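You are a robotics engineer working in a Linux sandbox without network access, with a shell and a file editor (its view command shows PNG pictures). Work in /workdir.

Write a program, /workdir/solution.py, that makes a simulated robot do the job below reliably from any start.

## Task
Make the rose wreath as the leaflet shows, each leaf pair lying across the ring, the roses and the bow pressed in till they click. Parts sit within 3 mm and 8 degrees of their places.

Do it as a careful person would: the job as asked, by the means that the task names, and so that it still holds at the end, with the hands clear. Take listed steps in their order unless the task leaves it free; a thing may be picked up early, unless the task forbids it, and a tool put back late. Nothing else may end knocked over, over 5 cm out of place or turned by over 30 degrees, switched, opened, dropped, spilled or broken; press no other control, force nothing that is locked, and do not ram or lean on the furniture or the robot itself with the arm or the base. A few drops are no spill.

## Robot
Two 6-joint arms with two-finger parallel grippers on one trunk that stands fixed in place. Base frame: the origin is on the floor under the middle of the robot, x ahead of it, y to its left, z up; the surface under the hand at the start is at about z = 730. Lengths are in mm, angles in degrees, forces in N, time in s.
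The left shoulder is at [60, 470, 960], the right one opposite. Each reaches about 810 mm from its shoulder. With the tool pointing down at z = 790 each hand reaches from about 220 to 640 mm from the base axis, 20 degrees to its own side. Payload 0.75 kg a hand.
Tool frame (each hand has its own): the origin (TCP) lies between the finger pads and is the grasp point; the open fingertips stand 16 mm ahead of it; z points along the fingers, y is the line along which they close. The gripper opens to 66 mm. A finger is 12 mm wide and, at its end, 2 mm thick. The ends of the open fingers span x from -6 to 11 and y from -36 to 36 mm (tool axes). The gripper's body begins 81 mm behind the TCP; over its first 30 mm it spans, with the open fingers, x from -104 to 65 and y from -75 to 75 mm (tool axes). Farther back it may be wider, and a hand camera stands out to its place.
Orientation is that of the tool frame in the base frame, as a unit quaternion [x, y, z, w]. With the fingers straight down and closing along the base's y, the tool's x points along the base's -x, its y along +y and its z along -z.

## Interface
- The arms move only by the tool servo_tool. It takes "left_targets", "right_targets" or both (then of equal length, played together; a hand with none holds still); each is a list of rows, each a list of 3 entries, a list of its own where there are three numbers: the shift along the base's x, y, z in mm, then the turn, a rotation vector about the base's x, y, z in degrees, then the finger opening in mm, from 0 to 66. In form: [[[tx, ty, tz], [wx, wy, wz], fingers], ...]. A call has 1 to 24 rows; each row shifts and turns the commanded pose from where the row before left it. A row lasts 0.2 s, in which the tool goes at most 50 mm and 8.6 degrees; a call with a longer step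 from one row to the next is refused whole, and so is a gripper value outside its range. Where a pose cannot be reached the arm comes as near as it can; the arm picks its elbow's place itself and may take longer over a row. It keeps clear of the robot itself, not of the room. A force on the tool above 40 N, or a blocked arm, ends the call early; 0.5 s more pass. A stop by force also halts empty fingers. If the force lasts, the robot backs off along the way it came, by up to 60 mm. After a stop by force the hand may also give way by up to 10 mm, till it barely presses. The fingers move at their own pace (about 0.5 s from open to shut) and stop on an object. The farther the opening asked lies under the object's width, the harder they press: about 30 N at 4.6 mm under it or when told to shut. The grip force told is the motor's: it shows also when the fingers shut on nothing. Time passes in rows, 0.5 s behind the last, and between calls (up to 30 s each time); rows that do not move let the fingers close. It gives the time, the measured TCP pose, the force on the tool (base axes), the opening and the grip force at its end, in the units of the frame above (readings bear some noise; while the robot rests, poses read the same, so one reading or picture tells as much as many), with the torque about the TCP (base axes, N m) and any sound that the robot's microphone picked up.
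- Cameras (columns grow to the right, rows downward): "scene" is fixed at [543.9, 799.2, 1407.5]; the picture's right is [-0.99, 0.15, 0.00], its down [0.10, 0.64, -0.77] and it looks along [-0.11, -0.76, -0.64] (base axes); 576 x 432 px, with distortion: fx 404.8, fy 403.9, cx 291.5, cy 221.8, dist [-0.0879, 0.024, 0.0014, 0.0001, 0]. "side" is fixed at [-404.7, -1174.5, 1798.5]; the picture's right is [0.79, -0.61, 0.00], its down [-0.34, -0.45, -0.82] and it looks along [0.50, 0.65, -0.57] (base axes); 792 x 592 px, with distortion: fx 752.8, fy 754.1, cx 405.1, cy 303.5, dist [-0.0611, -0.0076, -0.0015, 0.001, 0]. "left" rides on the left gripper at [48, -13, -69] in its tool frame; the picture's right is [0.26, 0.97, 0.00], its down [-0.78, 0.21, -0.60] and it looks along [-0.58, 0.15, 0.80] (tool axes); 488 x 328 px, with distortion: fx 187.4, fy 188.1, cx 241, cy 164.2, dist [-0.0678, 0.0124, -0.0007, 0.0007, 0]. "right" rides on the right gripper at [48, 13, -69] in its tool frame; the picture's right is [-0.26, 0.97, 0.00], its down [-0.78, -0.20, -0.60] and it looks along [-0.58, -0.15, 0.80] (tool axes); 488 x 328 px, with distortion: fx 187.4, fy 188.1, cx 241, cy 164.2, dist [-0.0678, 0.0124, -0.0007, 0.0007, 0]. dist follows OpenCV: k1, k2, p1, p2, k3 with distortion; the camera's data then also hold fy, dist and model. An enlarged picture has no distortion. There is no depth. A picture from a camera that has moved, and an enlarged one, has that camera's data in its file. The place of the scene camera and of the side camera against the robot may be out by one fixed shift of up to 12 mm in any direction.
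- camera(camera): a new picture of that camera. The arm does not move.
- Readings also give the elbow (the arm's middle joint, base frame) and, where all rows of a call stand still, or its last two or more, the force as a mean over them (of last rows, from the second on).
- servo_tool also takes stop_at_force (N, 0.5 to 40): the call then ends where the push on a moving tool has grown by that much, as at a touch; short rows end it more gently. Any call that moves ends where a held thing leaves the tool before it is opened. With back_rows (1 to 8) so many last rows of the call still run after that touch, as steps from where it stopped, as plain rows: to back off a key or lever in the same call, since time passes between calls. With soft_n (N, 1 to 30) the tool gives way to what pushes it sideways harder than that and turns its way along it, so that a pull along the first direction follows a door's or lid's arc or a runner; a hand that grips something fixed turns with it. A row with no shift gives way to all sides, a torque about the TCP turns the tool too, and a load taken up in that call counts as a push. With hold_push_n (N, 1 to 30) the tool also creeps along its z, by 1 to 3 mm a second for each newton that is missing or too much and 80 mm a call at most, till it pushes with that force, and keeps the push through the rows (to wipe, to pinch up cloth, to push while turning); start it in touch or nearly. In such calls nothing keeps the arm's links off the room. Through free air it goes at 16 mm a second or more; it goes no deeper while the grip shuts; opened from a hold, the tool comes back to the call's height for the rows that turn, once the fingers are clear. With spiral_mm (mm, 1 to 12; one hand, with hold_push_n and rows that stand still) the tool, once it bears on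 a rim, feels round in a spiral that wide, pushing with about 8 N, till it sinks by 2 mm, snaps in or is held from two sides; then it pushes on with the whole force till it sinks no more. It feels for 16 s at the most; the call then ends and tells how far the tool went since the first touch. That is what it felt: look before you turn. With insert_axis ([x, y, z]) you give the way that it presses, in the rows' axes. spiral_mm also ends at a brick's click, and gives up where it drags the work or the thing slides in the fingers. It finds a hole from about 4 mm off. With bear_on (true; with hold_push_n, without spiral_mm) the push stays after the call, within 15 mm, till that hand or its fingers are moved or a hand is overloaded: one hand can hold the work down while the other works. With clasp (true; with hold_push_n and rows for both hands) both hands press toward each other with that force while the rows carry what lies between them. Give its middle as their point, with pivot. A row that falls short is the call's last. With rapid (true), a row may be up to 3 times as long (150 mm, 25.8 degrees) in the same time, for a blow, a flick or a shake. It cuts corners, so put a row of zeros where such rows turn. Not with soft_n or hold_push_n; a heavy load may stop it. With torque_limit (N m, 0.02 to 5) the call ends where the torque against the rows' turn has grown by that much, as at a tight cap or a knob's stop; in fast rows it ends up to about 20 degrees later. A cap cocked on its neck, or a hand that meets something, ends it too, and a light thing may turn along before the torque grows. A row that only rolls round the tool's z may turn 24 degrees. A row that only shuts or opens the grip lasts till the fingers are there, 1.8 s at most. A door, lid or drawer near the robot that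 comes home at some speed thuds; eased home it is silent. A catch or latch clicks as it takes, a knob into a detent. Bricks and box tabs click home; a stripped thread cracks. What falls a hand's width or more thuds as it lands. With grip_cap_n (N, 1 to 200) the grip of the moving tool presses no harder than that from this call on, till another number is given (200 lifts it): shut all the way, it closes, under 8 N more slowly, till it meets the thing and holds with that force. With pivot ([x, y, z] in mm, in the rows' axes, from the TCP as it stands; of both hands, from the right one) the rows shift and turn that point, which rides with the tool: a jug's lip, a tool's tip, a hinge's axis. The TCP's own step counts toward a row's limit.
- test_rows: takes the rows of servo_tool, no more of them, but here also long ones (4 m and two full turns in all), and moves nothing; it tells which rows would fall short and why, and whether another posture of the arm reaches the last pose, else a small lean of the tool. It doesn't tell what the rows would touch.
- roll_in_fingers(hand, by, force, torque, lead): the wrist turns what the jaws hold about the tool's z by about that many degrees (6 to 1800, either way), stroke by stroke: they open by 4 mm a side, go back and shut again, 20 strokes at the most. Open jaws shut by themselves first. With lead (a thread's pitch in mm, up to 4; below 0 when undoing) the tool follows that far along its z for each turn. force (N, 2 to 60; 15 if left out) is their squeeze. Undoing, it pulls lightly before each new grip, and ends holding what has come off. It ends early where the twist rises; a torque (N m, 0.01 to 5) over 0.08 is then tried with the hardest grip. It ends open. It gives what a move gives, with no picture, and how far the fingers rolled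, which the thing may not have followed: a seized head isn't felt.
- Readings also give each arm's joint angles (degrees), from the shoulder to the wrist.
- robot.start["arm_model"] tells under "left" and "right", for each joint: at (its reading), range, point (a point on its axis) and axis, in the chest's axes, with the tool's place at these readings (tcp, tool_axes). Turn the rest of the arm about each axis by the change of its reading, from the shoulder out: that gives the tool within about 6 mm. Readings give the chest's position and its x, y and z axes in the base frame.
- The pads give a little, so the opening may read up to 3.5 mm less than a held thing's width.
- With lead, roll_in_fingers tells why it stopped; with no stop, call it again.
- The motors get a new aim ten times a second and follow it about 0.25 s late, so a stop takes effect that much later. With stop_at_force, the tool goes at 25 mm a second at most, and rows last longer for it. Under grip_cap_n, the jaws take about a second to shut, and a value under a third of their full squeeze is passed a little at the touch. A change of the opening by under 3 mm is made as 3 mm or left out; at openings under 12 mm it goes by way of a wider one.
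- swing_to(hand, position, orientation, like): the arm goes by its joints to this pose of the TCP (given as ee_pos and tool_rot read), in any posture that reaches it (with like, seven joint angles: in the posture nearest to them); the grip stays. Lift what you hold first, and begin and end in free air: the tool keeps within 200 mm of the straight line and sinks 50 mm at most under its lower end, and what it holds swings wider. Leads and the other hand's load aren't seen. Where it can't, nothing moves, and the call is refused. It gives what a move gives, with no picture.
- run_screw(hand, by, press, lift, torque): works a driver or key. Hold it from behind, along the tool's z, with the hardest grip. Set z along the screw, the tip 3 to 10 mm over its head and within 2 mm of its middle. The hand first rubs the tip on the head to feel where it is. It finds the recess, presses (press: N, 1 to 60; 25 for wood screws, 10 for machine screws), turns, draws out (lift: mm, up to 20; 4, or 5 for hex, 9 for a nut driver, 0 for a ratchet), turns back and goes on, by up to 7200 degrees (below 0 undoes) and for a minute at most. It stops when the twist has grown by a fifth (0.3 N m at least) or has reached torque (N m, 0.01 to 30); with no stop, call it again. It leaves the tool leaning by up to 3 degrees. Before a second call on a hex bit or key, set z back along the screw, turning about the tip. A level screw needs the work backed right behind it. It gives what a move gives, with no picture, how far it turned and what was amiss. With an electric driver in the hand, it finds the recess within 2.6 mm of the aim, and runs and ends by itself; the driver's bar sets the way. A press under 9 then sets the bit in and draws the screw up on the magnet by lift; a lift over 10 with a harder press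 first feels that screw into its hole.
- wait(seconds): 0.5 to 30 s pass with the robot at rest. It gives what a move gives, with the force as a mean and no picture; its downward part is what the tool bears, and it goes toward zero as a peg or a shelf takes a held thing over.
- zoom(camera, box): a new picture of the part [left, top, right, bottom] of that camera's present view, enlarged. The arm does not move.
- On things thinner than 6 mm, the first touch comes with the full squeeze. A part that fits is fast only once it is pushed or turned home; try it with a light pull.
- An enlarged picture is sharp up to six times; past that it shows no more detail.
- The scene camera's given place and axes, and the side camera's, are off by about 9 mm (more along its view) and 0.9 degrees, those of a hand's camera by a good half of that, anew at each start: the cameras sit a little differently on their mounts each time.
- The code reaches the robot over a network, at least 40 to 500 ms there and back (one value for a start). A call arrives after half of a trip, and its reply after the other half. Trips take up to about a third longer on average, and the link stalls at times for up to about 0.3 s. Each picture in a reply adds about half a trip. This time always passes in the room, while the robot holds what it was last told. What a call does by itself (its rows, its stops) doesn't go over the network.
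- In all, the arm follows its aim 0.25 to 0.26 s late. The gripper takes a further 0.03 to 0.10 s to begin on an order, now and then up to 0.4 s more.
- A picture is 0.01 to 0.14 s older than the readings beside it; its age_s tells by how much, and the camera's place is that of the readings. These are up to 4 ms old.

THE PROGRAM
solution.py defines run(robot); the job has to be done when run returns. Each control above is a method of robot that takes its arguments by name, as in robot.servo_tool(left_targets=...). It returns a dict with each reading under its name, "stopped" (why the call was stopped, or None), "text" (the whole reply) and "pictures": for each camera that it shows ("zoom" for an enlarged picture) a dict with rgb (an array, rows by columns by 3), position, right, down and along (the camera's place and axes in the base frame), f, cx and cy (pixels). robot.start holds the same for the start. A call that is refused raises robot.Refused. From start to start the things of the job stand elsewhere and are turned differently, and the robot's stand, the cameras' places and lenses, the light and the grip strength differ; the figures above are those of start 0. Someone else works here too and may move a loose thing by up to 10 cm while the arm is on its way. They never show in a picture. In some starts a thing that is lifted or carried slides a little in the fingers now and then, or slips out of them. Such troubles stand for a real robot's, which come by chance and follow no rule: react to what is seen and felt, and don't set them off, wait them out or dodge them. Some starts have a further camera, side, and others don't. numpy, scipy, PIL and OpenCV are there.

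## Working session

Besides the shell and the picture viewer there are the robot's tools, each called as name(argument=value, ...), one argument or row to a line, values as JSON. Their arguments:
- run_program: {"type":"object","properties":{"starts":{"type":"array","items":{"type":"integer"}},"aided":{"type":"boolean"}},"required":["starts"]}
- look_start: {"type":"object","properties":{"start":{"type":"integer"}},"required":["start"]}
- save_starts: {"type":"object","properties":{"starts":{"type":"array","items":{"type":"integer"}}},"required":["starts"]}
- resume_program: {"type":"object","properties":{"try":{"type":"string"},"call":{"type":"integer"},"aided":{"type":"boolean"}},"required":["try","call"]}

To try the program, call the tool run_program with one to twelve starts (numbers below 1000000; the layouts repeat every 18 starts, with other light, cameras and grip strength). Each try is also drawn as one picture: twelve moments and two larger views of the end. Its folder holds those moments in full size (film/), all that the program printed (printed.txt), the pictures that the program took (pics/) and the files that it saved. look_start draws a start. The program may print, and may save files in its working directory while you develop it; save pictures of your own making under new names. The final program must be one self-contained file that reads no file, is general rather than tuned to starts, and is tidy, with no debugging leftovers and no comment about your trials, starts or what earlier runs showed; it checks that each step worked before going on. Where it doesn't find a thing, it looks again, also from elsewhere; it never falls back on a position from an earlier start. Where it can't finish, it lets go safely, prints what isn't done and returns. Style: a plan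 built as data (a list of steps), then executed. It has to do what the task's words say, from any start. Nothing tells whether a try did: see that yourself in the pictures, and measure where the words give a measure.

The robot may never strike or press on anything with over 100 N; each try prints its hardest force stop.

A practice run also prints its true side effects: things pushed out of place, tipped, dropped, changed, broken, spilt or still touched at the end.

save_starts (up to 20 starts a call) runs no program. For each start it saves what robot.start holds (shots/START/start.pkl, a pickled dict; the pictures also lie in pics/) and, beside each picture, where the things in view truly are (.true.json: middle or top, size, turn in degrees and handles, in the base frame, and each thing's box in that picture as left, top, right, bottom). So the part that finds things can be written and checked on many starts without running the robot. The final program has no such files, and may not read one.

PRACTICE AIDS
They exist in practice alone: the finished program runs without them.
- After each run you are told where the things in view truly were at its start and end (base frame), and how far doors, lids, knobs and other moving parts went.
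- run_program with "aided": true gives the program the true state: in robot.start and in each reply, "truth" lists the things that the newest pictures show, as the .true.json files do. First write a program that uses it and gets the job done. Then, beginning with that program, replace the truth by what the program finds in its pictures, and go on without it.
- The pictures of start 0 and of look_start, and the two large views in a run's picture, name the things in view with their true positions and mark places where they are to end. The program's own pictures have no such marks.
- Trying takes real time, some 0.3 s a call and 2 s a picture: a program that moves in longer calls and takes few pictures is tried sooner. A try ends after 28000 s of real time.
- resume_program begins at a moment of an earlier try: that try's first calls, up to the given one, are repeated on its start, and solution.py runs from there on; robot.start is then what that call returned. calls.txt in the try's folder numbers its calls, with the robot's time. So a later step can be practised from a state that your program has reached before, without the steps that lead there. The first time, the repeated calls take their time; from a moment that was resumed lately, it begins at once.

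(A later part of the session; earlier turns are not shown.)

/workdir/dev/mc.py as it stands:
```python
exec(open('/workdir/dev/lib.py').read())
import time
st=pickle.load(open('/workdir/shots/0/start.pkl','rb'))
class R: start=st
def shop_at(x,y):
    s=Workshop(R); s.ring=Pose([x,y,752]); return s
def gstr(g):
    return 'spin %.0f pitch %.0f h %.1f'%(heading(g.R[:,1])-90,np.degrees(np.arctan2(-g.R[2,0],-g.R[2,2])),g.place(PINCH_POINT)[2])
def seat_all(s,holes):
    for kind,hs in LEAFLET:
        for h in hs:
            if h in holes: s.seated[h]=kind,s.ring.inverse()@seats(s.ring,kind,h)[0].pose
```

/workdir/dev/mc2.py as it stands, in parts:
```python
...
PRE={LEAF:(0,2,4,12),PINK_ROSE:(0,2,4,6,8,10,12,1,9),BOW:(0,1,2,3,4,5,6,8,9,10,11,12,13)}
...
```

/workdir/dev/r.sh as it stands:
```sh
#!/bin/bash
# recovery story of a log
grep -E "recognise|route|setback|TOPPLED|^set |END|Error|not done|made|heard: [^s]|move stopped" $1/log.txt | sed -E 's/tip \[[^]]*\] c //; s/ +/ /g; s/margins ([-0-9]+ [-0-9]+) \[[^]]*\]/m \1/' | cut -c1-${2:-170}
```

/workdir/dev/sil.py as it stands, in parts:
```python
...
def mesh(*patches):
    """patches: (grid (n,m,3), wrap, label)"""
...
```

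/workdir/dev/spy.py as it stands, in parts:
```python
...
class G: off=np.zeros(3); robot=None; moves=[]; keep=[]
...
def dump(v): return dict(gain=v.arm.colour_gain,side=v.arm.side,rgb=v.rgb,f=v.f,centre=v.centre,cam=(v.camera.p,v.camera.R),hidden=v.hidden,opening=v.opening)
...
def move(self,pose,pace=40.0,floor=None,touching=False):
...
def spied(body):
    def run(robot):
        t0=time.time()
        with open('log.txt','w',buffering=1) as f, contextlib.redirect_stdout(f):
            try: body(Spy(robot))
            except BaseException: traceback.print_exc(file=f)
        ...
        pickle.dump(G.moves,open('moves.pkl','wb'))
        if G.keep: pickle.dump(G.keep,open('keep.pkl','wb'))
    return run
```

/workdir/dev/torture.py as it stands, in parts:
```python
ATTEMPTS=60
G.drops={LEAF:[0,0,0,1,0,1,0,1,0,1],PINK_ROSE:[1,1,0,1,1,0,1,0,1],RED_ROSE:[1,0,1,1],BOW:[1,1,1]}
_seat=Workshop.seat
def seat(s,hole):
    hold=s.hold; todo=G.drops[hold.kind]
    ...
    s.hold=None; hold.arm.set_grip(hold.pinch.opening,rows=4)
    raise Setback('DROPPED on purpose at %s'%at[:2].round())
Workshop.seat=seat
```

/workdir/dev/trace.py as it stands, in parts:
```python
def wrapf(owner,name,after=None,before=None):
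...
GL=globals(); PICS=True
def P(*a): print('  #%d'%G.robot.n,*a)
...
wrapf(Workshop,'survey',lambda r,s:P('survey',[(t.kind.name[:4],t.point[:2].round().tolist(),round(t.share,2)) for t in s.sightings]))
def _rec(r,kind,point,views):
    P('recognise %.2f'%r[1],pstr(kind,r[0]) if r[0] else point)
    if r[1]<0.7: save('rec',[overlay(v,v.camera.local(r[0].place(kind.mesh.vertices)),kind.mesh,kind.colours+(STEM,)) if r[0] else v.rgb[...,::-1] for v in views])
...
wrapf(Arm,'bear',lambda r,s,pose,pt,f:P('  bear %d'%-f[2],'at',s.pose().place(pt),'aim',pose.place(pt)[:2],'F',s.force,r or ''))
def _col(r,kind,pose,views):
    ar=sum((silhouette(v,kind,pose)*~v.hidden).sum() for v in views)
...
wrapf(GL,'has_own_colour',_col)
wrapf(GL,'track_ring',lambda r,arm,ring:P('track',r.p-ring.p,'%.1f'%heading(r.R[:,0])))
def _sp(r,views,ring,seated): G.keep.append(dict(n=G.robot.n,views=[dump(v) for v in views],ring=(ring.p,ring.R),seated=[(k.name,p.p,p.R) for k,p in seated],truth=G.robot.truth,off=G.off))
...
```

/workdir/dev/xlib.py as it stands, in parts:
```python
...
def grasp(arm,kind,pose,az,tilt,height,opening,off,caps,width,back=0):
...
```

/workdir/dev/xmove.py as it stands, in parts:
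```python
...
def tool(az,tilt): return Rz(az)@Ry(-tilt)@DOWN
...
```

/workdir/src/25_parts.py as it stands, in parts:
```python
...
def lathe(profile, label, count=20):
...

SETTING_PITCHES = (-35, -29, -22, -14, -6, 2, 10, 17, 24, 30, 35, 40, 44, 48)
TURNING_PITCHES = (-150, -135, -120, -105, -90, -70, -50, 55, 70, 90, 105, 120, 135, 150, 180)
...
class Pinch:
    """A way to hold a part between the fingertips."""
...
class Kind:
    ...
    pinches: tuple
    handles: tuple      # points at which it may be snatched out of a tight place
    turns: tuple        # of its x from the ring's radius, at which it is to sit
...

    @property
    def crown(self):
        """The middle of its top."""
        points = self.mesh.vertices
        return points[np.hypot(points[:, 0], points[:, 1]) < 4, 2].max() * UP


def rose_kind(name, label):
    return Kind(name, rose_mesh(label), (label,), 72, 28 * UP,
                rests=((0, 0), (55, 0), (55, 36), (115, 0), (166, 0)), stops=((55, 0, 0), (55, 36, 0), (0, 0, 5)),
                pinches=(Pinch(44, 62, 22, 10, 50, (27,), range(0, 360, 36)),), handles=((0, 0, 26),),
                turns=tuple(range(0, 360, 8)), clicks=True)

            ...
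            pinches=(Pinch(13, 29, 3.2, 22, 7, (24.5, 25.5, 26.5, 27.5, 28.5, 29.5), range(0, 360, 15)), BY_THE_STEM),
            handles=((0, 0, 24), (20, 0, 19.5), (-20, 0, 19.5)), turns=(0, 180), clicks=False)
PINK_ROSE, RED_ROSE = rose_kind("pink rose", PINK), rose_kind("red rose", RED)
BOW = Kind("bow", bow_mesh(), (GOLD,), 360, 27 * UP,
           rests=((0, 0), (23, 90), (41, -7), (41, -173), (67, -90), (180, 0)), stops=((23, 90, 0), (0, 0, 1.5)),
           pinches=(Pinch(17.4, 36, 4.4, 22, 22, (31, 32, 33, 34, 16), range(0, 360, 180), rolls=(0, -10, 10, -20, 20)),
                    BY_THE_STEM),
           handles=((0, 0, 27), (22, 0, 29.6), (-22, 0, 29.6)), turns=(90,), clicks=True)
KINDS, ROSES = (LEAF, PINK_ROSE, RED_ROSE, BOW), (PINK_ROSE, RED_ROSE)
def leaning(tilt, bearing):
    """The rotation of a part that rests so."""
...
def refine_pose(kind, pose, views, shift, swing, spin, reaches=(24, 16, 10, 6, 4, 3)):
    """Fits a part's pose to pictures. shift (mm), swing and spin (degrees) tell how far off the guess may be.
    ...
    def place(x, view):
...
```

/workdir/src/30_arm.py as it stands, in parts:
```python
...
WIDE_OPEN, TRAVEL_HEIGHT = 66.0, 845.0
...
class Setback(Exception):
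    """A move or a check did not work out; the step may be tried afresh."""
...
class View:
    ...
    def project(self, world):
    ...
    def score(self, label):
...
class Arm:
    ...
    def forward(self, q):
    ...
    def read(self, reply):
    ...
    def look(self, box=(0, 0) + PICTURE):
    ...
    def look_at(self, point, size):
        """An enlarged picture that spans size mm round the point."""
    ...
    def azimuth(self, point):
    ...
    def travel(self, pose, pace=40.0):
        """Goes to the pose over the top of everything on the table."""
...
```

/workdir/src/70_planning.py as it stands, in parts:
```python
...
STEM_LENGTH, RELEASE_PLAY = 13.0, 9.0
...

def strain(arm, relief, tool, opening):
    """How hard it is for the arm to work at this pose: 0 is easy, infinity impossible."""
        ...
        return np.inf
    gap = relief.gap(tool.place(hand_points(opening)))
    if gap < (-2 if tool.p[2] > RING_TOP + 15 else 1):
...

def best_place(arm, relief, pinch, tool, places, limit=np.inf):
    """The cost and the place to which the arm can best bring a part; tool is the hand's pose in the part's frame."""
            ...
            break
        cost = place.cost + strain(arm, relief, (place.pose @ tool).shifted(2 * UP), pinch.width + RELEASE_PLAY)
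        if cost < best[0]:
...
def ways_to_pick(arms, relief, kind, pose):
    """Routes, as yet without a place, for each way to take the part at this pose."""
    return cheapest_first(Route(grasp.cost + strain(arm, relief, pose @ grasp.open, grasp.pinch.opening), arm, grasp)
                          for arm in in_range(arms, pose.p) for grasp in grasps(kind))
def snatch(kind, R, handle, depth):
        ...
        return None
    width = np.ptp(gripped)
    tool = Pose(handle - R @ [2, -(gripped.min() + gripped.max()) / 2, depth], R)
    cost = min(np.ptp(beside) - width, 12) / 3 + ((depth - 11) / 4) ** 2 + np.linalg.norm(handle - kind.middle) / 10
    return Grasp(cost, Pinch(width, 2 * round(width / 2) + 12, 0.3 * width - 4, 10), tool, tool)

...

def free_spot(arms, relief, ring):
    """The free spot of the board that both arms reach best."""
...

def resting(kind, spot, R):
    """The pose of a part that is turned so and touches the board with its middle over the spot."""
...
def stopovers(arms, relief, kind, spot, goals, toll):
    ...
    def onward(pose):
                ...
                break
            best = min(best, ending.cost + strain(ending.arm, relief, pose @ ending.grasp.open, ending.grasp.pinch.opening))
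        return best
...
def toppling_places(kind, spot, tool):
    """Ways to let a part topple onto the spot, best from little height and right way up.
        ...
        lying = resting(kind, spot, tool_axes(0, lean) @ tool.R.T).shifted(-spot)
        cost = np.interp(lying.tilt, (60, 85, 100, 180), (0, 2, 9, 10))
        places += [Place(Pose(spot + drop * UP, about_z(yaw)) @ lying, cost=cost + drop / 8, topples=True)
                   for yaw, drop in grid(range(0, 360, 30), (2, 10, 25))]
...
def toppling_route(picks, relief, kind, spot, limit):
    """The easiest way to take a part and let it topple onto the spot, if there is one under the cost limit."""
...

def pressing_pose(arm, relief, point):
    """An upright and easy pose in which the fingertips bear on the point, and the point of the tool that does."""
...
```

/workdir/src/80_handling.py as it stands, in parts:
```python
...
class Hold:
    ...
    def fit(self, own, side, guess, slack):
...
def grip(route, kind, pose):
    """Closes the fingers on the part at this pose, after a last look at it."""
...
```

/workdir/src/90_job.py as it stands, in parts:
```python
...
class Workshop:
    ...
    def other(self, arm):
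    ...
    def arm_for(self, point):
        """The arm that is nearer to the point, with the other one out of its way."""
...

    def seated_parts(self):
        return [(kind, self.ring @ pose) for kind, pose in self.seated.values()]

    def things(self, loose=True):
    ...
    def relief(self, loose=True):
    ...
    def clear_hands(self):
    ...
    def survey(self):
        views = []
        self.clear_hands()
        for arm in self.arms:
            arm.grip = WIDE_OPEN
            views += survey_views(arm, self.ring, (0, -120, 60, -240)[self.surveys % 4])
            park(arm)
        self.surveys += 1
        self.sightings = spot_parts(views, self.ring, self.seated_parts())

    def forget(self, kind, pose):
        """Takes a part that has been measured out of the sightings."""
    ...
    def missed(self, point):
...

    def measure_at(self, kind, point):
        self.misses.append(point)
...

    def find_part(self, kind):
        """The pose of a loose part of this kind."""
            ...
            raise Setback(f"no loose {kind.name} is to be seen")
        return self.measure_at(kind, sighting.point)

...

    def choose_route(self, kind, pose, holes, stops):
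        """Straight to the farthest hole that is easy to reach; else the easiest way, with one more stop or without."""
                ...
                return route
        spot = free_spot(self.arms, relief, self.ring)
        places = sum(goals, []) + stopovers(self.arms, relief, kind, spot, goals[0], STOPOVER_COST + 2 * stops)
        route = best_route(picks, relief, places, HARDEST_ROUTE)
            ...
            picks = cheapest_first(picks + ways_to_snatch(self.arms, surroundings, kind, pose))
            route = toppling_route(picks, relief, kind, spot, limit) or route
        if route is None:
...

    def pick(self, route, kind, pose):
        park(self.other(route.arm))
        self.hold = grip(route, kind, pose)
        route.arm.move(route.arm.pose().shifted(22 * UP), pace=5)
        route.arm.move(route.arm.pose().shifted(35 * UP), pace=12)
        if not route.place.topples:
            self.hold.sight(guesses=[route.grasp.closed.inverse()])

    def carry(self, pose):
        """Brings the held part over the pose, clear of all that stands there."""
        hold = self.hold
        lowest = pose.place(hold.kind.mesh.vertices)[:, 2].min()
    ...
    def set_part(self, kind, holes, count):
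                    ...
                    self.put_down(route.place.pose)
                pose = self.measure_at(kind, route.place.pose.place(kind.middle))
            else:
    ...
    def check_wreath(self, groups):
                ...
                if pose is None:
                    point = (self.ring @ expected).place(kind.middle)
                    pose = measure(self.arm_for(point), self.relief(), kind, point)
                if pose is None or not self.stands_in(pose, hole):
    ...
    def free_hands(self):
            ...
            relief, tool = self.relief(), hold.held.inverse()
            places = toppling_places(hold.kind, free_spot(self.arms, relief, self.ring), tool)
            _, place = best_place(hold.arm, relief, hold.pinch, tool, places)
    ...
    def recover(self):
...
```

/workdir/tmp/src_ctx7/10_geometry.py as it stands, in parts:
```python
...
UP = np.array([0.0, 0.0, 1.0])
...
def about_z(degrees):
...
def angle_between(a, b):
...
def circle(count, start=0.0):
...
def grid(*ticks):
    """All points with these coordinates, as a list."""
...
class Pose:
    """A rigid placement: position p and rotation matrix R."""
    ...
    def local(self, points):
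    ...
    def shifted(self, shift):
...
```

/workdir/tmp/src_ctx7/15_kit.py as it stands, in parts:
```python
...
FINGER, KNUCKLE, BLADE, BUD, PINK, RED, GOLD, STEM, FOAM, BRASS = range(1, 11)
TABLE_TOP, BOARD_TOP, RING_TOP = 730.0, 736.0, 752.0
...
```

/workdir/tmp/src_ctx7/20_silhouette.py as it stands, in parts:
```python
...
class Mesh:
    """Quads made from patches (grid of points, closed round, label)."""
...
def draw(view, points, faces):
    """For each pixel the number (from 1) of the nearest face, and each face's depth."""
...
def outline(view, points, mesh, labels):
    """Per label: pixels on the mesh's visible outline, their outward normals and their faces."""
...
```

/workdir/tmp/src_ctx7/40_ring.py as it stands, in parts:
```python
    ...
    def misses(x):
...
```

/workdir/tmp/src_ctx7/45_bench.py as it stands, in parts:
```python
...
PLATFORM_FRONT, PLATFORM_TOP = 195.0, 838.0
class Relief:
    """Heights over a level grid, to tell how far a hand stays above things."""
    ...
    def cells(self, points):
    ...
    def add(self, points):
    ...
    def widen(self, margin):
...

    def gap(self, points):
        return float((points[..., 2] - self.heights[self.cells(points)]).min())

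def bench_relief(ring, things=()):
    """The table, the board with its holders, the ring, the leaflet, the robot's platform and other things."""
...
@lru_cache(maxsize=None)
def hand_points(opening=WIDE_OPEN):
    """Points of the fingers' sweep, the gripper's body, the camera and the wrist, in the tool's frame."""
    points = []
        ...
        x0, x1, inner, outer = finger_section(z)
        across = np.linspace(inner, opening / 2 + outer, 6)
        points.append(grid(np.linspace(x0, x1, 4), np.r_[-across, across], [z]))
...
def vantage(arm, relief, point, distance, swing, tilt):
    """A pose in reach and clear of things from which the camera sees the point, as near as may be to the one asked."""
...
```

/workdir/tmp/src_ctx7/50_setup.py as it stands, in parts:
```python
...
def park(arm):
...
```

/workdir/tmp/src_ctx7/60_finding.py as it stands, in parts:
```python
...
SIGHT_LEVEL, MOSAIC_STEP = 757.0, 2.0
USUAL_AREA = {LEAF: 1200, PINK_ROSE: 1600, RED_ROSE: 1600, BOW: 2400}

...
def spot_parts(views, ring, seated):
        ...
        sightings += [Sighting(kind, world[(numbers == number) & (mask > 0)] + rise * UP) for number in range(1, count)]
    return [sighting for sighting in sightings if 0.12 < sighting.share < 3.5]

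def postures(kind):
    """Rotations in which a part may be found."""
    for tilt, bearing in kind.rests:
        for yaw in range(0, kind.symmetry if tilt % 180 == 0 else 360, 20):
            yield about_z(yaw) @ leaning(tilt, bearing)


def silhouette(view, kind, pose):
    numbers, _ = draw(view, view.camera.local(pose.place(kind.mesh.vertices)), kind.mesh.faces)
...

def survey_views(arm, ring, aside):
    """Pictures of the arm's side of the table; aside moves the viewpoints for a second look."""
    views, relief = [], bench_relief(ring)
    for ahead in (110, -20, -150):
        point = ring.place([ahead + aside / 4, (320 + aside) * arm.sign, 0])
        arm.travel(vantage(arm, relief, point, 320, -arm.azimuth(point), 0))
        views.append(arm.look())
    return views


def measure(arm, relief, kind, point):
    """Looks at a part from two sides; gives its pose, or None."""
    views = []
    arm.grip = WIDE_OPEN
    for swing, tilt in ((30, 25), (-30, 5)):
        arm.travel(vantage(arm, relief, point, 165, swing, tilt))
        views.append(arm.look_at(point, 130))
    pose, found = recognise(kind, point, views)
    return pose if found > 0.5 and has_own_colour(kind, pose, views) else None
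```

```bash
cd /workdir; python3 - <<'E'
import pickle
k=pickle.load(open('runs/032_start9/keep.pkl','rb'))
for e in k:
    if 1500<e['n']<2100: print(e['n'],[(t['centre'],t['tilt']) for t in e['truth'] if 'ring' in t['name']], [(t['centre']) for t in e['truth'] if t['name']=='red rose'])
E
awk -F'#' '{n=$2+0; if (n>=1800 && n<=1930) print}' runs/032_start9/log.txt | grep -v "colours\|survey\|eyelet" | cut -c1-200 | head -40
```

```text
1607 [] [[494.0, -99.0, 759.0], [490.0, 96.0, 759.0]]
1654 [] [[494.0, -99.0, 759.0], [490.0, 96.0, 759.0]]
1707 [] [[494.0, -99.0, 759.0], [490.0, 96.0, 759.0]]
1847 [] [[494.0, -100.0, 759.0], [491.0, 96.0, 759.0]]
1919 [] [[476.0, -123.0, 771.0], [434.0, 68.0, 763.0]]
2027 [] [[476.0, -123.0, 771.0], [434.0, 68.0, 763.0]]
  #1805 recognise 0.71 tip [447.8 -21.3 739.5] c [454.7 -11.5 758.1] yaw -35.2 tilt 70.7 TRUE ribb [454.  -11.7 759. ] yaw -36.0 tilt 71
  #1805 route 3.16 left hole None spin -163 pitch -43 h 21.3 roll 0 picklean 30 margins 13 15 [455.9  -7.1 739.3] tilt 56 w 40 TOPPLE SNATCH 0.9 at [-0.  -7.  21.3] cva 10
  #1808 settle 3.0 calls 1 [-1.5  1.3 -1.3]
  #1809 refine 0.77 d [-0.9 -0.1  1. ] tip [446.8 -21.4 740.6] c [453.8 -11.6 759.1] yaw -35.3 tilt 71.0 TRUE ribb [454.  -11.7 759. ] yaw -36.0 tilt 71
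  #1811 settle 2.0 calls 2 [ 0.9 -0.6  1.3]
  #1813 settle 1.5 calls 2 [ 0.5 -1.   1. ]
   # 1817 stopped: stopped in row 3 (left hand): the held thing left the tool; the commanded pose is now the measured one | 
  #1817 move stopped left stopped in row 3 (left hand): the held thing left the tool; the commanded pose is now the measured o
  #1832 track [0. 0. 0.] 0.0
  #1852 recognise 0.85 tip [437.4  -8.3 771.2] c [437.9   5.1 753.7] yaw -1.9 tilt 179.5 TRUE ribb [438.    5.3 753. ] yaw -2.0 tilt 180
  #1852 route 8.59 right hole None spin -90 pitch 135 h 4.0 roll 0 picklean 45 margins 21 13 [443.4  10.3 775.4] tilt 80 w 6 TOPPLE 
  #1856 settle 3.0 calls 1 [-0.4 -0.9 -0.5]
  #1857 refine 0.82 d [ 0.  -1.4  0.9] tip [437.6 -10.  772.1] c [438.    3.6 754.7] yaw -1.7 tilt 179.7 TRUE ribb [438.    5.3 753. ] yaw -2.0 tilt 180
  #1858 settle 2.0 calls 1 [-0.4 -0.2 -0.9]
  #1859 settle 1.5 calls 1 [ 0.3  0.1 -1.5]
  #1870 TOPPLED g 4.9
  #1876 recognise 0.76 tip [448.5  -2.7 737.1] c [464.    0.5 752.6] yaw 152.8 tilt 39.8 TRUE ribb [464.    0.3 753. ] yaw 153.0 tilt 40
  #1876 route 2.17 right hole 7 spin 0 pitch -29 h 33.0 roll 0 picklean 13 margins 9 26 [370.   10.3 739. ] tilt 0 w 17  
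  #1880 settle 3.0 calls 1 [ 0.7 -1.8 -0.1]
  #1881 refine 0.63 d [-0.2 -1.   0.2] tip [448.6  -3.3 737.4] c [464.   -0.4 753. ] yaw 153.0 tilt 39.9 TRUE ribb [464.    0.3 753. ] yaw 153.0 tilt 40
  #1882 settle 2.0 calls 1 [-1.2 -1.1 -0.2]
  #1885 settle 1.5 calls 3 [0.2 0.6 0.4]
  #1889 sight f 0.81 0.81 g 17.1 sq -0.00 dheld [-0.3  0.2  0.8] [-1.7 -0.5  0.6] off [0. 0. 0.] tip [448.7  -3.6 789.4] c [464.6  -0.3 804.4] yaw 151.1 tilt 40.2 TRUE ribb [465.    0.3 804. ] yaw 151
  #1904 track [0. 0. 0.] 0.0
  #1924 recognise 0.87 tip [357.1 101.8 736.6] c [353.3 120.5 747.7] yaw -168.7 tilt 22.0 TRUE ribb [353.  121.3 747. ] yaw -169.0 tilt 22
  #1924 route 0.90 left hole None spin 0 pitch 2 h 31.0 roll 0 picklean 22 margins 18 34 [334.  140.3 738.1] tilt 2 w 17 TOPPLE 
  #1927 settle 3.0 calls 1 [-1.4  1.3 -1.3]
  #1928 refine 0.80 d [-0.  -0.3  0.6] tip [357.5 101.6 737.2] c [353.4 120.2 748.3] yaw -168.1 tilt 22.0 TRUE ribb [353.  121.3 747. ] yaw -169.0 tilt 22
  #1930 settle 2.0 calls 2 [-0.9  0.1 -1.6]
```

View /workdir/runs/032_start9/film.png

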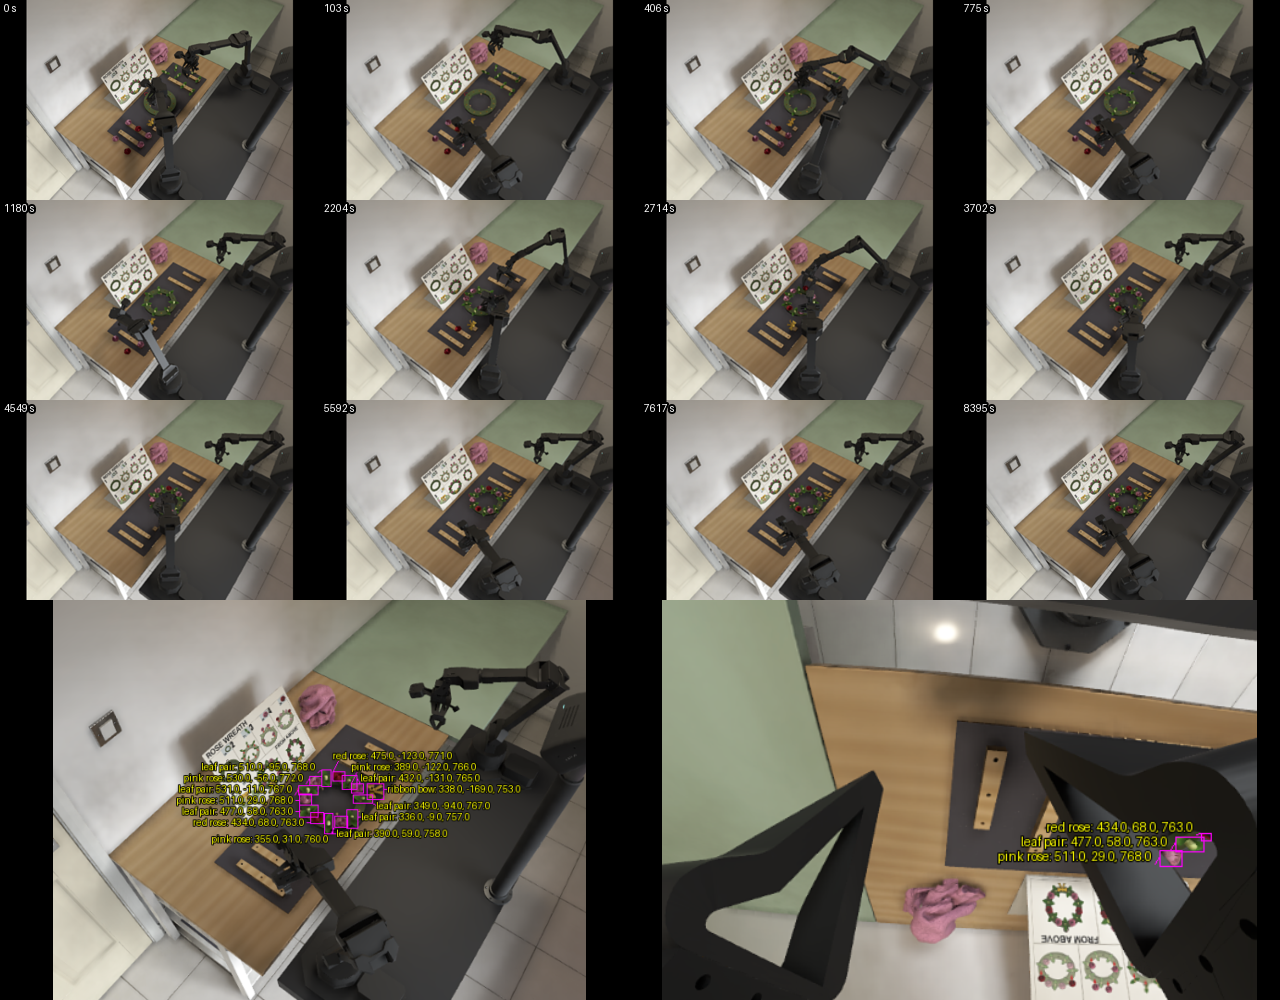

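```bash
cd /workdir; sed -n '1884,1906p' runs/032_start9/calls.txt | tr '\n' ';'; python3 - <<'E'
import pickle,numpy as np,cv2
np.set_printoptions(suppress=True,precision=1,linewidth=200)
exec(open('/workdir/dev/mc.py').read())
s=shop_at(469,0); A={a.side:a for a in s.arms}
for m in pickle.load(open('runs/032_start9/moves.pkl','rb')):
    if 1885<=m['n']<=1906:
        a=A[m['side']]; P=a.forward(m['joints']); Gl=a.forward(m['goal']); print(m['n'],m['side'],P.p,'goal',Gl.p,'lean %.0f'%(180-P.tilt),m['joints'],m['force'],m['stopped'])
cv2.imwrite('tmp/v.png',np.hstack([cv2.imread('runs/032_start9/o1881_ref.jpg'),cv2.imread('runs/032_start9/o1889_sight.jpg')]))
E
```

```text
1884 3430.8 s servo_tool;1885 3432.1 s servo_tool;1886 3435.0 s servo_tool;1887 3437.1 s servo_tool;1888 3438.8 s servo_tool;1889 3439.0 s zoom;1890 3442.8 s servo_tool;1891 3444.3 s servo_tool;1892 3446.0 s servo_tool;1893 3451.5 s servo_tool;1894 3452.4 s servo_tool;1895 3455.5 s servo_tool;1896 3455.7 s zoom;1897 3457.3 s servo_tool;1898 3457.5 s zoom;1899 3459.3 s servo_tool;1900 3459.5 s zoom;1901 3461.3 s servo_tool;1902 3461.6 s zoom;1903 3464.0 s servo_tool;1904 3464.2 s zoom;1905 3468.0 s servo_tool;1906 3470.9 s servo_tool;1885 right [461.9 -29.4 774.3] goal [461.79 -29.99 773.93] lean 13 [  43.96   69.09   40.5    12.34   63.15 -106.25] [0.6 0.7 1.4] None
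1887 right [460.6 -30.6 792.4] goal [461.46 -29.21 796.2 ] lean 13 [  43.94   67.45   40.1    12.17   65.71 -105.64] [ 0.3  0.3 -2.2] None
1888 right [461.6 -29.1 826.2] goal [460.54 -30.45 827.39] lean 13 [  43.96   65.46   37.31   11.8    70.53 -104.54] [-0.1 -0.5 -2.2] None
1890 right [353.4  55.6 843.7] goal [352.77  56.47 843.95] lean 29 [  69.21   61.13   46.19  -29.58   62.82 -101.11] [ 2.7  3.1 -1.7] None
1891 right [352.7  55.3 827.2] goal [352.79  56.4  828.14] lean 30 [ 69.63  62.28  47.68 -31.7   60.66 -97.3 ] [0.7 2.5 1.3] None
1894 right [ 256.6 -403.8  989.5] goal [ 260.64 -409.57  980.85] lean 2 [ 19.95 -15.89 118.41  -1.45  77.99   1.73] [3.  1.1 1.2] None
1895 left [ 362.9   31.4 1022.4] goal [ 356.18   35.62 1026.  ] lean 11 [-58.42  43.02  40.31   8.16  89.23 -32.11] [-3.7  6.6 -3.4] None
1897 left [ 388.6   45.3 1009.4] goal [ 394.73   43.03 1008.06] lean 19 [-56.91  37.23  53.87  13.02  74.36 -35.41] [ 3.8 -6.4  0.7] None
1899 left [ 289.5   46.1 1022.4] goal [ 288.87   42.43 1025.88] lean 13 [-65.92  30.23  61.17  10.67  80.92 -39.52] [ 2.5 -3.7 -0.5] None
1901 left [ 351.2  138.6 1023.6] goal [ 353.24  137.42 1026.02] lean 13 [-52.86  21.02  74.2    9.5   75.76 -33.36] [ 2.5 -4.9  0. ] None
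1903 left [ 333.6  -60.5 1005.4] goal [ 330.52  -53.2  1007.99] lean 19 [-67.5   58.87  16.46  14.42  91.83 -37.22] [-3.4  9.2 -1.7] None
1905 left [226.6 412.3 950.8] goal [261.75 393.84 980.3 ] lean 3 [-21.72 -19.18 128.37   2.39  72.73  -3.58] [ 2.1 -1.4  0.2] None
1906 right [ 552.9 -316.9  986.5] goal [ 543.13 -302.78  988.57] lean 1 [17.12 45.93 41.49  0.31 93.56 18.06] [-6.8 -1.8 -1.4] None
```

View /workdir/tmp/v.png

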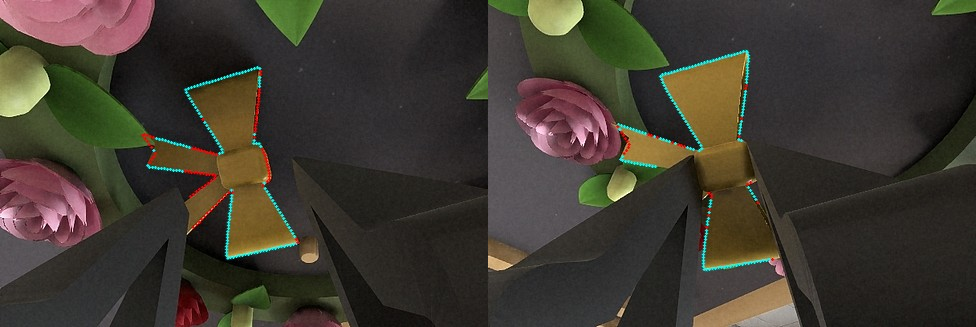

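```bash
cd /workdir; sed -n 40,111p src/20_silhouette.py; cat > tmp/t4.py <<'E'
exec(open('/workdir/dev/mc2.py').read())
s=shop_at(469,0); seat_all(s,PRE[BOW]); r=s.relief()
room=cv2.distanceTransform((r.heights<=BOARD_TOP).astype(np.uint8),cv2.DIST_L2,3)*2
ys=np.arange(240,-201,-20); print('    ',*['%4d'%y for y in ys])
for x in range(150,-241,-30): print('%4d'%x,*['%4d'%room[r.cells(s.ring.place([[x,y,0]]))][0] for y in ys])
E
python3 tmp/t4.py
```

```text
    for label in labels:
        curves, _ = cv2.findContours((label_at == label).astype(np.uint8), cv2.RETR_LIST, cv2.CHAIN_APPROX_NONE)
        curves = [curve[:, 0] for curve in curves if len(curve) > 12]
        if not curves:
            continue
        at = np.concatenate([c[::3] for c in curves])
        smooth = np.concatenate([(c + np.roll(c, 1, 0) + np.roll(c, -1, 0))[::3] / 3 for c in curves])
        tangent = np.concatenate([(np.roll(c, -3, 0) - np.roll(c, 3, 0))[::3] for c in curves])
        length = np.linalg.norm(tangent, axis=1)
        keep = (length > 3.5) & (at.min(1) > 3) & (at[:, 0] < width - 4) & (at[:, 1] < height - 4)
        at, smooth = at[keep], smooth[keep]
        normal = tangent[keep, ::-1] * [-1, 1] / length[keep, None]
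        inside, outside = tuple(at.T[::-1]), tuple(np.round(at + 2.5 * normal).astype(int).T[::-1])
        keep = (depth[numbers[outside]] > depth[numbers[inside]] - 1) & (label_at[outside] != label)
        if label != FINGER:
            keep &= ~view.hidden[inside]
        if keep.any():
            yield label, smooth[keep], normal[keep], numbers[inside][keep].astype(int) - 1


def find_edges(view, label, at, normal, reach):
    """How far along each normal the material ends, and how clearly."""
    steps = np.arange(-reach - 5, reach + 6, dtype=np.float32)
    line = (at[:, None] + steps[None, :, None] * normal[:, None]).astype(np.float32)

    def drops(image, kernel):
        profile = cv2.remap(image, line, None, cv2.INTER_LINEAR, borderMode=cv2.BORDER_REPLICATE)
        return np.lib.stride_tricks.sliding_window_view(profile, 7, axis=1) @ kernel

    drop = drops(view.score(label), np.array([2, 3, 4, 0, -4, -3, -2]) / 9)
    change = np.linalg.norm(drops(view.balanced, np.array([0, 1, 2, 0, -2, -1, 0]) / 3), axis=-1)
    steps, rows = steps[3:-3], np.arange(len(at))
    rough = np.argmax(drop * np.exp(-0.5 * (steps / reach) ** 2), 1)
    best = np.clip(np.argmax(change * np.exp(-0.5 * ((steps - steps[rough, None]) / 2) ** 2), 1), 1, len(steps) - 2)
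    before, peak, after = change[rows, best - 1], change[rows, best], change[rows, best + 1]
    fine = np.clip((before - after) / 2 / np.minimum(before - 2 * peak + after, -1e-6), -1, 1)
    return steps[best] + fine, drop[rows, rough]


def fit_outline(views, mesh, labels, place, spread, reaches):
    """Finds the parameters x for which place(x, view), the mesh in camera axes, lies on the pictures' edges.

    spread is how far from zero each may be expected. Gives x and the share of the outline found.
    """
    spread = np.asarray(spread, float)
    x = np.zeros(len(spread))
    for reach in reaches:
        slopes, gaps, weights = [], [], []
        for view in views:
            points = place(x, view)
            motion = np.stack([place(x + step, view) - points for step in 0.01 * np.eye(len(x))], -1) / 0.01
            for label, at, normal, face in outline(view, points, mesh, labels):
                gap, drop = find_edges(view, label, at, normal, reach)
                corners = mesh.faces[face]
                sideways = np.c_[normal, -(normal * (at - view.centre)).sum(1) / view.f]
                sideways *= view.f / points[corners, 2].mean(1)[:, None]
                slopes.append(np.einsum("ni,nik->nk", sideways, motion[corners].mean(1)))
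                gaps.append(gap)
                weights.append(np.clip(drop / 0.2 - 1, 0, 1))
        if not slopes:
            return x, 0.0
        slope, gap, weight = map(np.concatenate, (slopes, gaps, weights))
        step, scale = np.zeros(len(x)), max(reach / 4, 1.0)
        for slack in (2, 2, 1, 1, 1, 1):
            trust = weight / (1 + ((gap - slope @ step) / (scale * slack)) ** 2) / (4 * scale ** 2)
            stiffness = slope.T @ (slope * trust[:, None]) + np.diag(spread ** -2)
            step = np.linalg.solve(stiffness, slope.T @ (trust * gap) - x / spread ** 2)
        x += step
    found = weight / (1 + ((gap - slope @ step) / 2) ** 4)
    return x, float(found.sum() / (len(found) + 10))


      240  220  200  180  160  140  120  100   80   60   40   20    0  -20  -40  -60  -80 -100 -120 -140 -160 -180 -200
 150   16   11   11   11   11   11   11   11   11   11   11   11    5   11   11   11   11   11   11   11   11   11   11
 120   42   40   40   40   40   39   30   26   21    8    4    0    0    0    4    8   21   26   30   39   40   40   36
  90   18   37   56   63   43   24    5    0    0    0    0    0    0    0    0    0    0    0    5   24   43   27    8
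  60   15   34   53   65   46   30   12    0    0    0    3   10    0   10    3    0    0    0   12   30   43   24    5
  30   15   34   53   53   34   15    0    0    0    3    6   23   24   23    6    3    0    0    0   15   34   24    5
   0   15   34   53   50   32   17    0    0    0    7   18   37   53   37   18    7    0    0    0   17   32   24    5
 -30   15   34   53   38   19    0    0    0    0    4   19   21   30   21   19    4    0    0    0    0   19   24    5
 -60   15   26   24   26   32   24   12    0    0    0    0    0   17    0    0    0    0    0   12   24   32   24    5
 -90   15    0    0    0   19   38   22   10    0    0    0    0    0    0    0    0    0   10   22   42   43   24    5
-120   15    0    0    0   19   38   45   32   13    0    1    0    0    0    1    0   13   32   45   56   43   24    5
-150   33   26   24   26   34   49   62   43   27   19   26   28   26   28   26   19   27   43   62   68   48   29   13
-180   61   55   53   55   63   71   75   64   56   47   55   57   55   57   55   47   56   64   75   80   61   50   42
-210   59   59   59   59   59   59   59   59   59   59   59   59   59   59   59   59   59   59   59   59   59   59   59
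-240   30   30   30   30   30   30   30   30   30   30   30   30   30   30   30   30   30   30   30   30   30   30   30
```

```bash
cd /workdir; python3 - <<'E'
def sub(f,a,b,n=1):
    s=open(f).read(); assert s.count(a)>=1,(f,a); open(f,'w').write(s.replace(a,b) if n==0 else s.replace(a,b,n))
def between(f,a,b,new):
    s=open(f).read(); i=s.index(a); j=s.index(b,i) if b else len(s); open(f,'w').write(s[:i]+new+s[j:])
f='src/25_parts.py'
sub(f,'''    handles: tuple      # points''','''    room: float         # that it needs round it when it is put down
    handles: tuple      # points''')
sub(f,'range(0, 360, 36)),), handles=','range(0, 360, 36)),), room=52, handles=')
sub(f,'            handles=((0, 0, 24)','            room=54, handles=((0, 0, 24)')
sub(f,'           handles=((0, 0, 27)','           room=62, handles=((0, 0, 27)')
sub(f,'SETTING_PITCHES = ','''RING_MESH = Mesh(lathe([(79, -16), (79, 2), (121, 2), (121, -16)], FOAM, 48))
SETTING_PITCHES = ''')

f='src/45_bench.py'
sub(f,'''def hand_points(opening=WIDE_OPEN):
    """Points of the fingers' sweep, the gripper's body, the camera and the wrist, in the tool's frame."""''',
'''def hand_points(opening=WIDE_OPEN, closing=0):
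    """Points of the fingers' sweep between two openings, the gripper's body, the camera and the wrist."""''')
sub(f,'np.linspace(inner, opening / 2 + outer, 6)','np.linspace(closing / 2 + inner, opening / 2 + outer, 6)')
sub(f,'''    def gap(self, points):
        return float((points[..., 2] - self.heights[self.cells(points)]).min())''','''    def gaps(self, points):
        return points[..., 2] - self.heights[self.cells(points)]

    def gap(self, points):
        return float(self.gaps(points).min())''')

f='src/70_planning.py'
sub(f,'''def strain(arm, relief, tool, opening):''','''def strain(arm, relief, tool, pinch, opening):''')
sub(f,'gap = relief.gap(tool.place(hand_points(opening)))','gap = relief.gap(tool.place(hand_points(opening, max(pinch.least, 0))))')
sub(f,'.shifted(2 * UP), pinch.width + RELEASE_PLAY)','.shifted(2 * UP), pinch, pinch.width + RELEASE_PLAY)')
sub(f,'''def best_place(''','''def picking_strain(arm, relief, pose, grasp):
    return strain(arm, relief, pose @ grasp.open, grasp.pinch, grasp.pinch.opening)


def best_place(''')
sub(f,'strain(arm, relief, pose @ grasp.open, grasp.pinch.opening)','picking_strain(arm, relief, pose, grasp)',0)
sub(f,'strain(ending.arm, relief, pose @ ending.grasp.open, ending.grasp.pinch.opening)','picking_strain(ending.arm, relief, pose, ending.grasp)')
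sub(f,'''    width = np.ptp(gripped)
''','''    width = round(np.ptp(gripped))
''')
sub(f,'Pinch(width, 2 * round(width / 2) + 12, 0.3 * width - 4, 10)','Pinch(width, width + 12, 0.5 * width - 7, 10)')
between(f,'def free_spot','def resting','''def free_spot(arms, relief, ring, room):
    """Among the spots of the board with about so much room round them, the one that both arms reach best."""
    spots = ring.place(grid(np.arange(-150, 136, 15), np.arange(-200, 201, 10), [BOARD_TOP - RING_TOP]))
    free = cv2.distanceTransform((relief.heights <= BOARD_TOP).astype(np.uint8), cv2.DIST_L2, 3) * relief.step
    far = np.max([np.linalg.norm((spots - arm.shoulder)[:, :2], axis=1) for arm in arms], axis=0)
    cramped = np.maximum(room - free[relief.cells(spots)], 0)
    near_base, near_edge = np.maximum(PLATFORM_FRONT + 130 - spots[:, 0], 0), ring.local(spots)[:, 0] < -140
    return spots[np.argmin(far + 3 * cramped + cramped ** 2 + 1.5 * near_base + 25 * near_edge)]


''')
sub(f,'''        cost = np.interp(lying.tilt, (60, 85, 100, 180), (0, 2, 9, 10))
''','''        cost = kind.toppling_cost(lying.R[2])
''')
sub(f,'def pressing_pose','''def way_out(ring, relief, overhangs, part, hand):
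    """The level shift that takes a held part out from under those that are seated, lest it lift the ring.

    overhangs, part and hand are their points.
    """
    roof = Relief(ring, (200, 200), 2.0, 0)
    for points in overhangs:
        roof.add(points)
    roof.widen(2)

    def cost(shift):
        caught, rubbing = roof.gaps(part + shift) < -2, relief.gaps(np.vstack([part, hand]) + shift) < -3
        return 400 * caught.mean() + 10 * caught.any() + 200 * rubbing.mean() + np.linalg.norm(shift) / 4

    if roof.gap(part) >= -2:
        return np.zeros(3)
    return min((distance * way for distance in range(0, 33, 4) for way in circle(16)), key=cost)


def pressing_pose''')

f='src/25_parts.py'
sub(f,'''.max() * UP
''','''.max() * UP

    def toppling_cost(self, up):
        """How unlikely it is to fall right way up from the attitude in which up, in its own frame, is this."""
        if self.symmetry < 360:
            return np.interp(angle_between(up, UP), (60, 85, 100, 180), (0, 2, 9, 10))
        return np.interp(angle_between(up, leaning(*self.stops[0][:2])[2]), (25, 55, 75, 180), (0, 2, 7, 10))
''')

f='src/60_finding.py'
between(f,'def silhouette','def survey_views','''def silhouettes(view, kind, pose):
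    """For each of the part's colours, the pixels that it covers."""
    numbers, _ = draw(view, view.camera.local(pose.place(kind.mesh.vertices)), kind.mesh.faces)
    return np.array([np.r_[False, kind.mesh.labels == label][numbers] for label in kind.colours], np.float32)


def covered(view, mesh, pose):
    numbers, _ = draw(view, view.camera.local(pose.place(mesh.vertices)), mesh.faces)
    return cv2.dilate((numbers > 0).astype(np.uint8), np.ones((9, 9))) > 0


def evidence(view, kind, ring, seated):
    """For each of the kind's colours and each pixel: from 1 (that colour) to -1 (another one).

    It is 0 behind the fingers, and where the ring or a seated part accounts for the colour.
    """
    known = np.any([view.hidden] + [covered(view, other.mesh, pose) for other, pose in seated], axis=0)
    signs = [np.minimum(2 * view.score(label) - 1, ~(known | (label == BUD) & covered(view, RING_MESH, ring)))
             for label in kind.colours]
    return np.array(signs, np.float32) * ~view.hidden


def has_own_colour(kind, pose, views):
    """Whether the part's colour prevails over those of the other kinds inside its outline."""
    amounts = np.zeros(len(KINDS))
    for view in views:
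        inside = silhouettes(view, kind, pose).any(0) & ~view.hidden
        amounts += [np.max([view.score(label) for label in other.colours], axis=0)[inside].sum() for other in KINDS]
    return KINDS[np.argmax(amounts)] is kind


def rough_poses(kind, point, views, signs):
    """The poses near the point in which the part best covers its colours: the few best, and the best of each rest."""
    def coarse(image, border):
        return np.pad(cv2.resize(image, None, fx=0.25, fy=0.25, interpolation=cv2.INTER_AREA), border)

    search, rim = 34, 3
    middles = point * [1, 1, 0] + grid(np.arange(-42, 43, 2), np.arange(-42, 43, 2), np.arange(738, 790, 3))
    shifts = [np.round((view.project(middles) - view.project(point)) / 4).astype(int).clip(-search, search) for view in views]
    images = [[coarse(image, search + rim) for image in sign] for sign in signs]
    guesses = []
    for rest, R in postures(kind):
        total = 0
        for view, layers, (across, down) in zip(views, images, (shift.T + search for shift in shifts)):
            for image, shape in zip(layers, silhouettes(view, kind, Pose(point - R @ kind.middle, R))):
                shape = coarse(shape, rim)
                template = 1.5 * shape - 0.5 * cv2.dilate(shape, np.ones((5, 5)))
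                total = total + cv2.matchTemplate(image, template, cv2.TM_CCORR)[down, across]
        guesses.append((total.max(), rest, Pose(middles[np.argmax(total)] - R @ kind.middle, R)))
    guesses.sort(key=lambda guess: -guess[0])
    return [pose for rank, (_, rest, pose) in enumerate(guesses)
            if rank < 6 or all(rest != other for _, other, _ in guesses[:rank])]


def recognise(kind, point, views, ring, seated):
    """The pose of the loose part that the views show near the point, and the share of its outline found."""
    signs = [evidence(view, kind, ring, seated) for view in views]
    fits = []
    for guess in rough_poses(kind, point, views, signs):
        pose, found = refine_pose(kind, guess, views, 5, 6, 12, (14, 10, 6, 4, 3))
        if all(np.linalg.norm(pose.place(kind.middle) - at.place(other.middle)) > 10 for other, at in seated):
            fits.append((pose, found, sum((silhouettes(view, kind, pose) * sign).sum() for view, sign in zip(views, signs))))
    if not fits:
        return None, 0.0
    fullest = max(max(cover for _, _, cover in fits), 1)
    return max(fits, key=lambda fit: fit[1] + 0.5 * fit[2] / fullest)[:2]


''')
sub(f,'''    """Rotations in which a part may be found."""''','''    """The rests in which a part may be found, each with its rotations."""''')
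sub(f,'yield about_z(yaw) @ leaning(tilt, bearing)','yield (tilt, bearing), about_z(yaw) @ leaning(tilt, bearing)')
between(f,'def survey_views',None,'''def survey_views(arm, ring, aside):
    """Pictures of the arm's side of the table; aside moves the viewpoints for a second look."""
    views, relief = [], bench_relief(ring)
    for ahead in (110, -20, -150):
        point = ring.place([ahead, (320 + aside) * arm.sign, 0])
        point[0] = max(point[0] + aside / 4, PLATFORM_FRONT + 65)
        try:
            arm.travel(vantage(arm, relief, point, 320, -arm.azimuth(point), 0))
            views.append(arm.look())
        except Setback as trouble:
            print(f"  a view is left out: {trouble}")
    return views


def two_views(arm, relief, point, number):
    """Pictures of the point from two sides; each number gives other ones."""
    views = []
    arm.grip = WIDE_OPEN
    for swing, tilt in VIEW_PAIRS[number % len(VIEW_PAIRS)]:
        arm.travel(vantage(arm, relief, point, 165, swing, tilt))
        views.append(arm.look_at(point, 130))
    return views


''')
sub(f,'USUAL_AREA = ','''VIEW_PAIRS = (((30, 25), (-30, 5)), ((-55, 20), (45, 0)), ((75, 15), (0, -12)), ((-80, 10), (10, 35)))
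USUAL_AREA = ''')
sub(f,'''    @property
    def share(self):''','''    def aim(self, number):
        """Where to look for the part: at the middle first, then toward one edge or another."""
        edge = self.footprint[np.argmax(self.footprint @ circle(1, 137 * number)[0])]
        return self.point + 0.5 * (number > 0) * (edge - self.point) * [1, 1, 0]

    @property
    def share(self):''')
sub(f,'0.12 < sighting.share < 3.5','0.12 < sighting.share < 5')

f='src/90_job.py'
between(f,'    def measure_at','    def find_part','''    def measure(self, kind, point, seated, number=0):
        """The pose of a part near the point, other than these seated ones; None if none is made out."""
        views = two_views(self.arm_for(point), self.relief(), point, number)
        pose, found = recognise(kind, point, views, self.ring, seated)
        return pose if found > 0.5 and has_own_colour(kind, pose, views) else None

    def measure_loose(self, kind, point, aim):
        number = self.missed(point)
        self.misses.append(point)
        pose = self.measure(kind, aim, self.seated_parts(), number)
        if pose is None:
            raise Setback(f"there is no {kind.name} where one was expected")
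        self.misses.pop()
        self.forget(kind, pose)
        return pose

''')
sub(f,'return self.measure_at(kind, sighting.point)','return self.measure_loose(kind, sighting.point, sighting.aim(self.missed(sighting.point)))')
sub(f,'''                pose = self.measure_at(kind, route.place.pose.place(kind.middle))''','''                spot = np.r_[route.place.pose.place(kind.middle)[:2], SIGHT_LEVEL - 5]
                pose = self.measure_loose(kind, spot, spot)''')
sub(f,'''                    point = (self.ring @ expected).place(kind.middle)
                    pose = measure(self.arm_for(point), self.relief(), kind, point)''','''                    pose = self.measure(kind, (self.ring @ expected).place(kind.middle), self.seated_parts(but=hole))''')
sub(f,'''    def seated_parts(self):
        return [(kind, self.ring @ pose) for kind, pose in self.seated.values()]''','''    def seated_parts(self, but=None):
        return [(kind, self.ring @ pose) for hole, (kind, pose) in self.seated.items() if hole != but]''')
sub(f,'''        spot = free_spot(self.arms, relief, self.ring)
''','''        spot = free_spot(self.arms, relief, self.ring, kind.room)
''')
sub(f,'''            route = toppling_route(picks, relief, kind, spot, limit) or route''','''            route = toppling_route(picks, relief, kind, self.toppling_spot(kind), limit) or route''')
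sub(f,'toppling_places(hold.kind, free_spot(self.arms, relief, self.ring), tool)','toppling_places(hold.kind, self.toppling_spot(hold.kind), tool)')
sub(f,'''    def choose_route(''','''    def toppling_spot(self, kind):
        return free_spot(self.arms, self.relief(), self.ring, kind.room + 12)

    def choose_route(''')
between(f,'    def pick(','        if not route.place.topples','''    def pick(self, route, kind, pose):
        arm = route.arm
        park(self.other(arm))
        self.hold = grip(route, kind, pose)
        shift = way_out(self.ring, bench_relief(self.ring), self.things(loose=False), self.hold.pose.place(kind.mesh.vertices),
                        arm.pose().place(hand_points(kind.pinches[0].width)))
        if shift.any():
            arm.move(arm.pose().shifted(shift + UP), pace=3, touching=True)
        arm.move(arm.pose().shifted(22 * UP), pace=5)
        arm.move(arm.pose().shifted(35 * UP), pace=12)
''')
sub(f,'''        self.surveys += 1
        self.sightings = spot''','''        self.sightings = spot''')
sub(f,'''        views = []
        self.clear_hands()
''','''        views, aside = [], (0, -120, 60, -240)[self.surveys % 4]
        self.surveys += 1
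        self.clear_hands()
''')
sub(f,'survey_views(arm, self.ring, (0, -120, 60, -240)[self.surveys % 4])','survey_views(arm, self.ring, aside)')

f='dev/trace.py'
sub(f,'def _rec(r,kind,point,views):\n',"""def _rec(r,kind,point,views,ring,seated):
    G.recs.append(dict(n=G.robot.n,kind=kind.name,point=point,views=[dump(v) for v in views],ring=(ring.p,ring.R),seated=[(k.name,p.p,p.R) for k,p in seated],truth=G.robot.truth,off=G.off))
""")
between(f,'def _col','wrapf(GL,\'track_ring\'',"wrapf(GL,'has_own_colour',lambda r,*a:r or P('WRONG COLOUR'))\nwrapf(GL,'way_out',lambda r,*a:r.any() and P('WAYOUT',r))\n")
sub('dev/spy.py','keep=[]','keep=[]; recs=[]')
sub('dev/spy.py',"        if G.keep:","        pickle.dump(G.recs,open('recs.pkl','wb'))\n        if G.keep:")
sub('dev/torture.py','ATTEMPTS=60\n','')
sub('dev/torture.py',"    raise Setback('DROPPED on purpose at %s'%at[:2].round())","    print('  setback: DROPPED on purpose at %s'%at[:2].round()); s.recover()")
sub('dev/r.sh','TOPPLED|','TOPPLED|WAYOUT|WRONG|left out|')
E
grep -n "silhouette(\|evidence(\|measure(" src/*.py | grep -v "^src/60"; df -h /workdir | tail -1; du -sh runs
```

```text
src/90_job.py:78:    def measure(self, kind, point, seated, number=0):
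src/90_job.py:87:        pose = self.measure(kind, aim, self.seated_parts(), number)
src/90_job.py:300:                    pose = self.measure(kind, (self.ring @ expected).place(kind.middle), self.seated_parts(but=hole))
/dev/vda        252G  8.1G   74G  10% /
6.5G	runs
```

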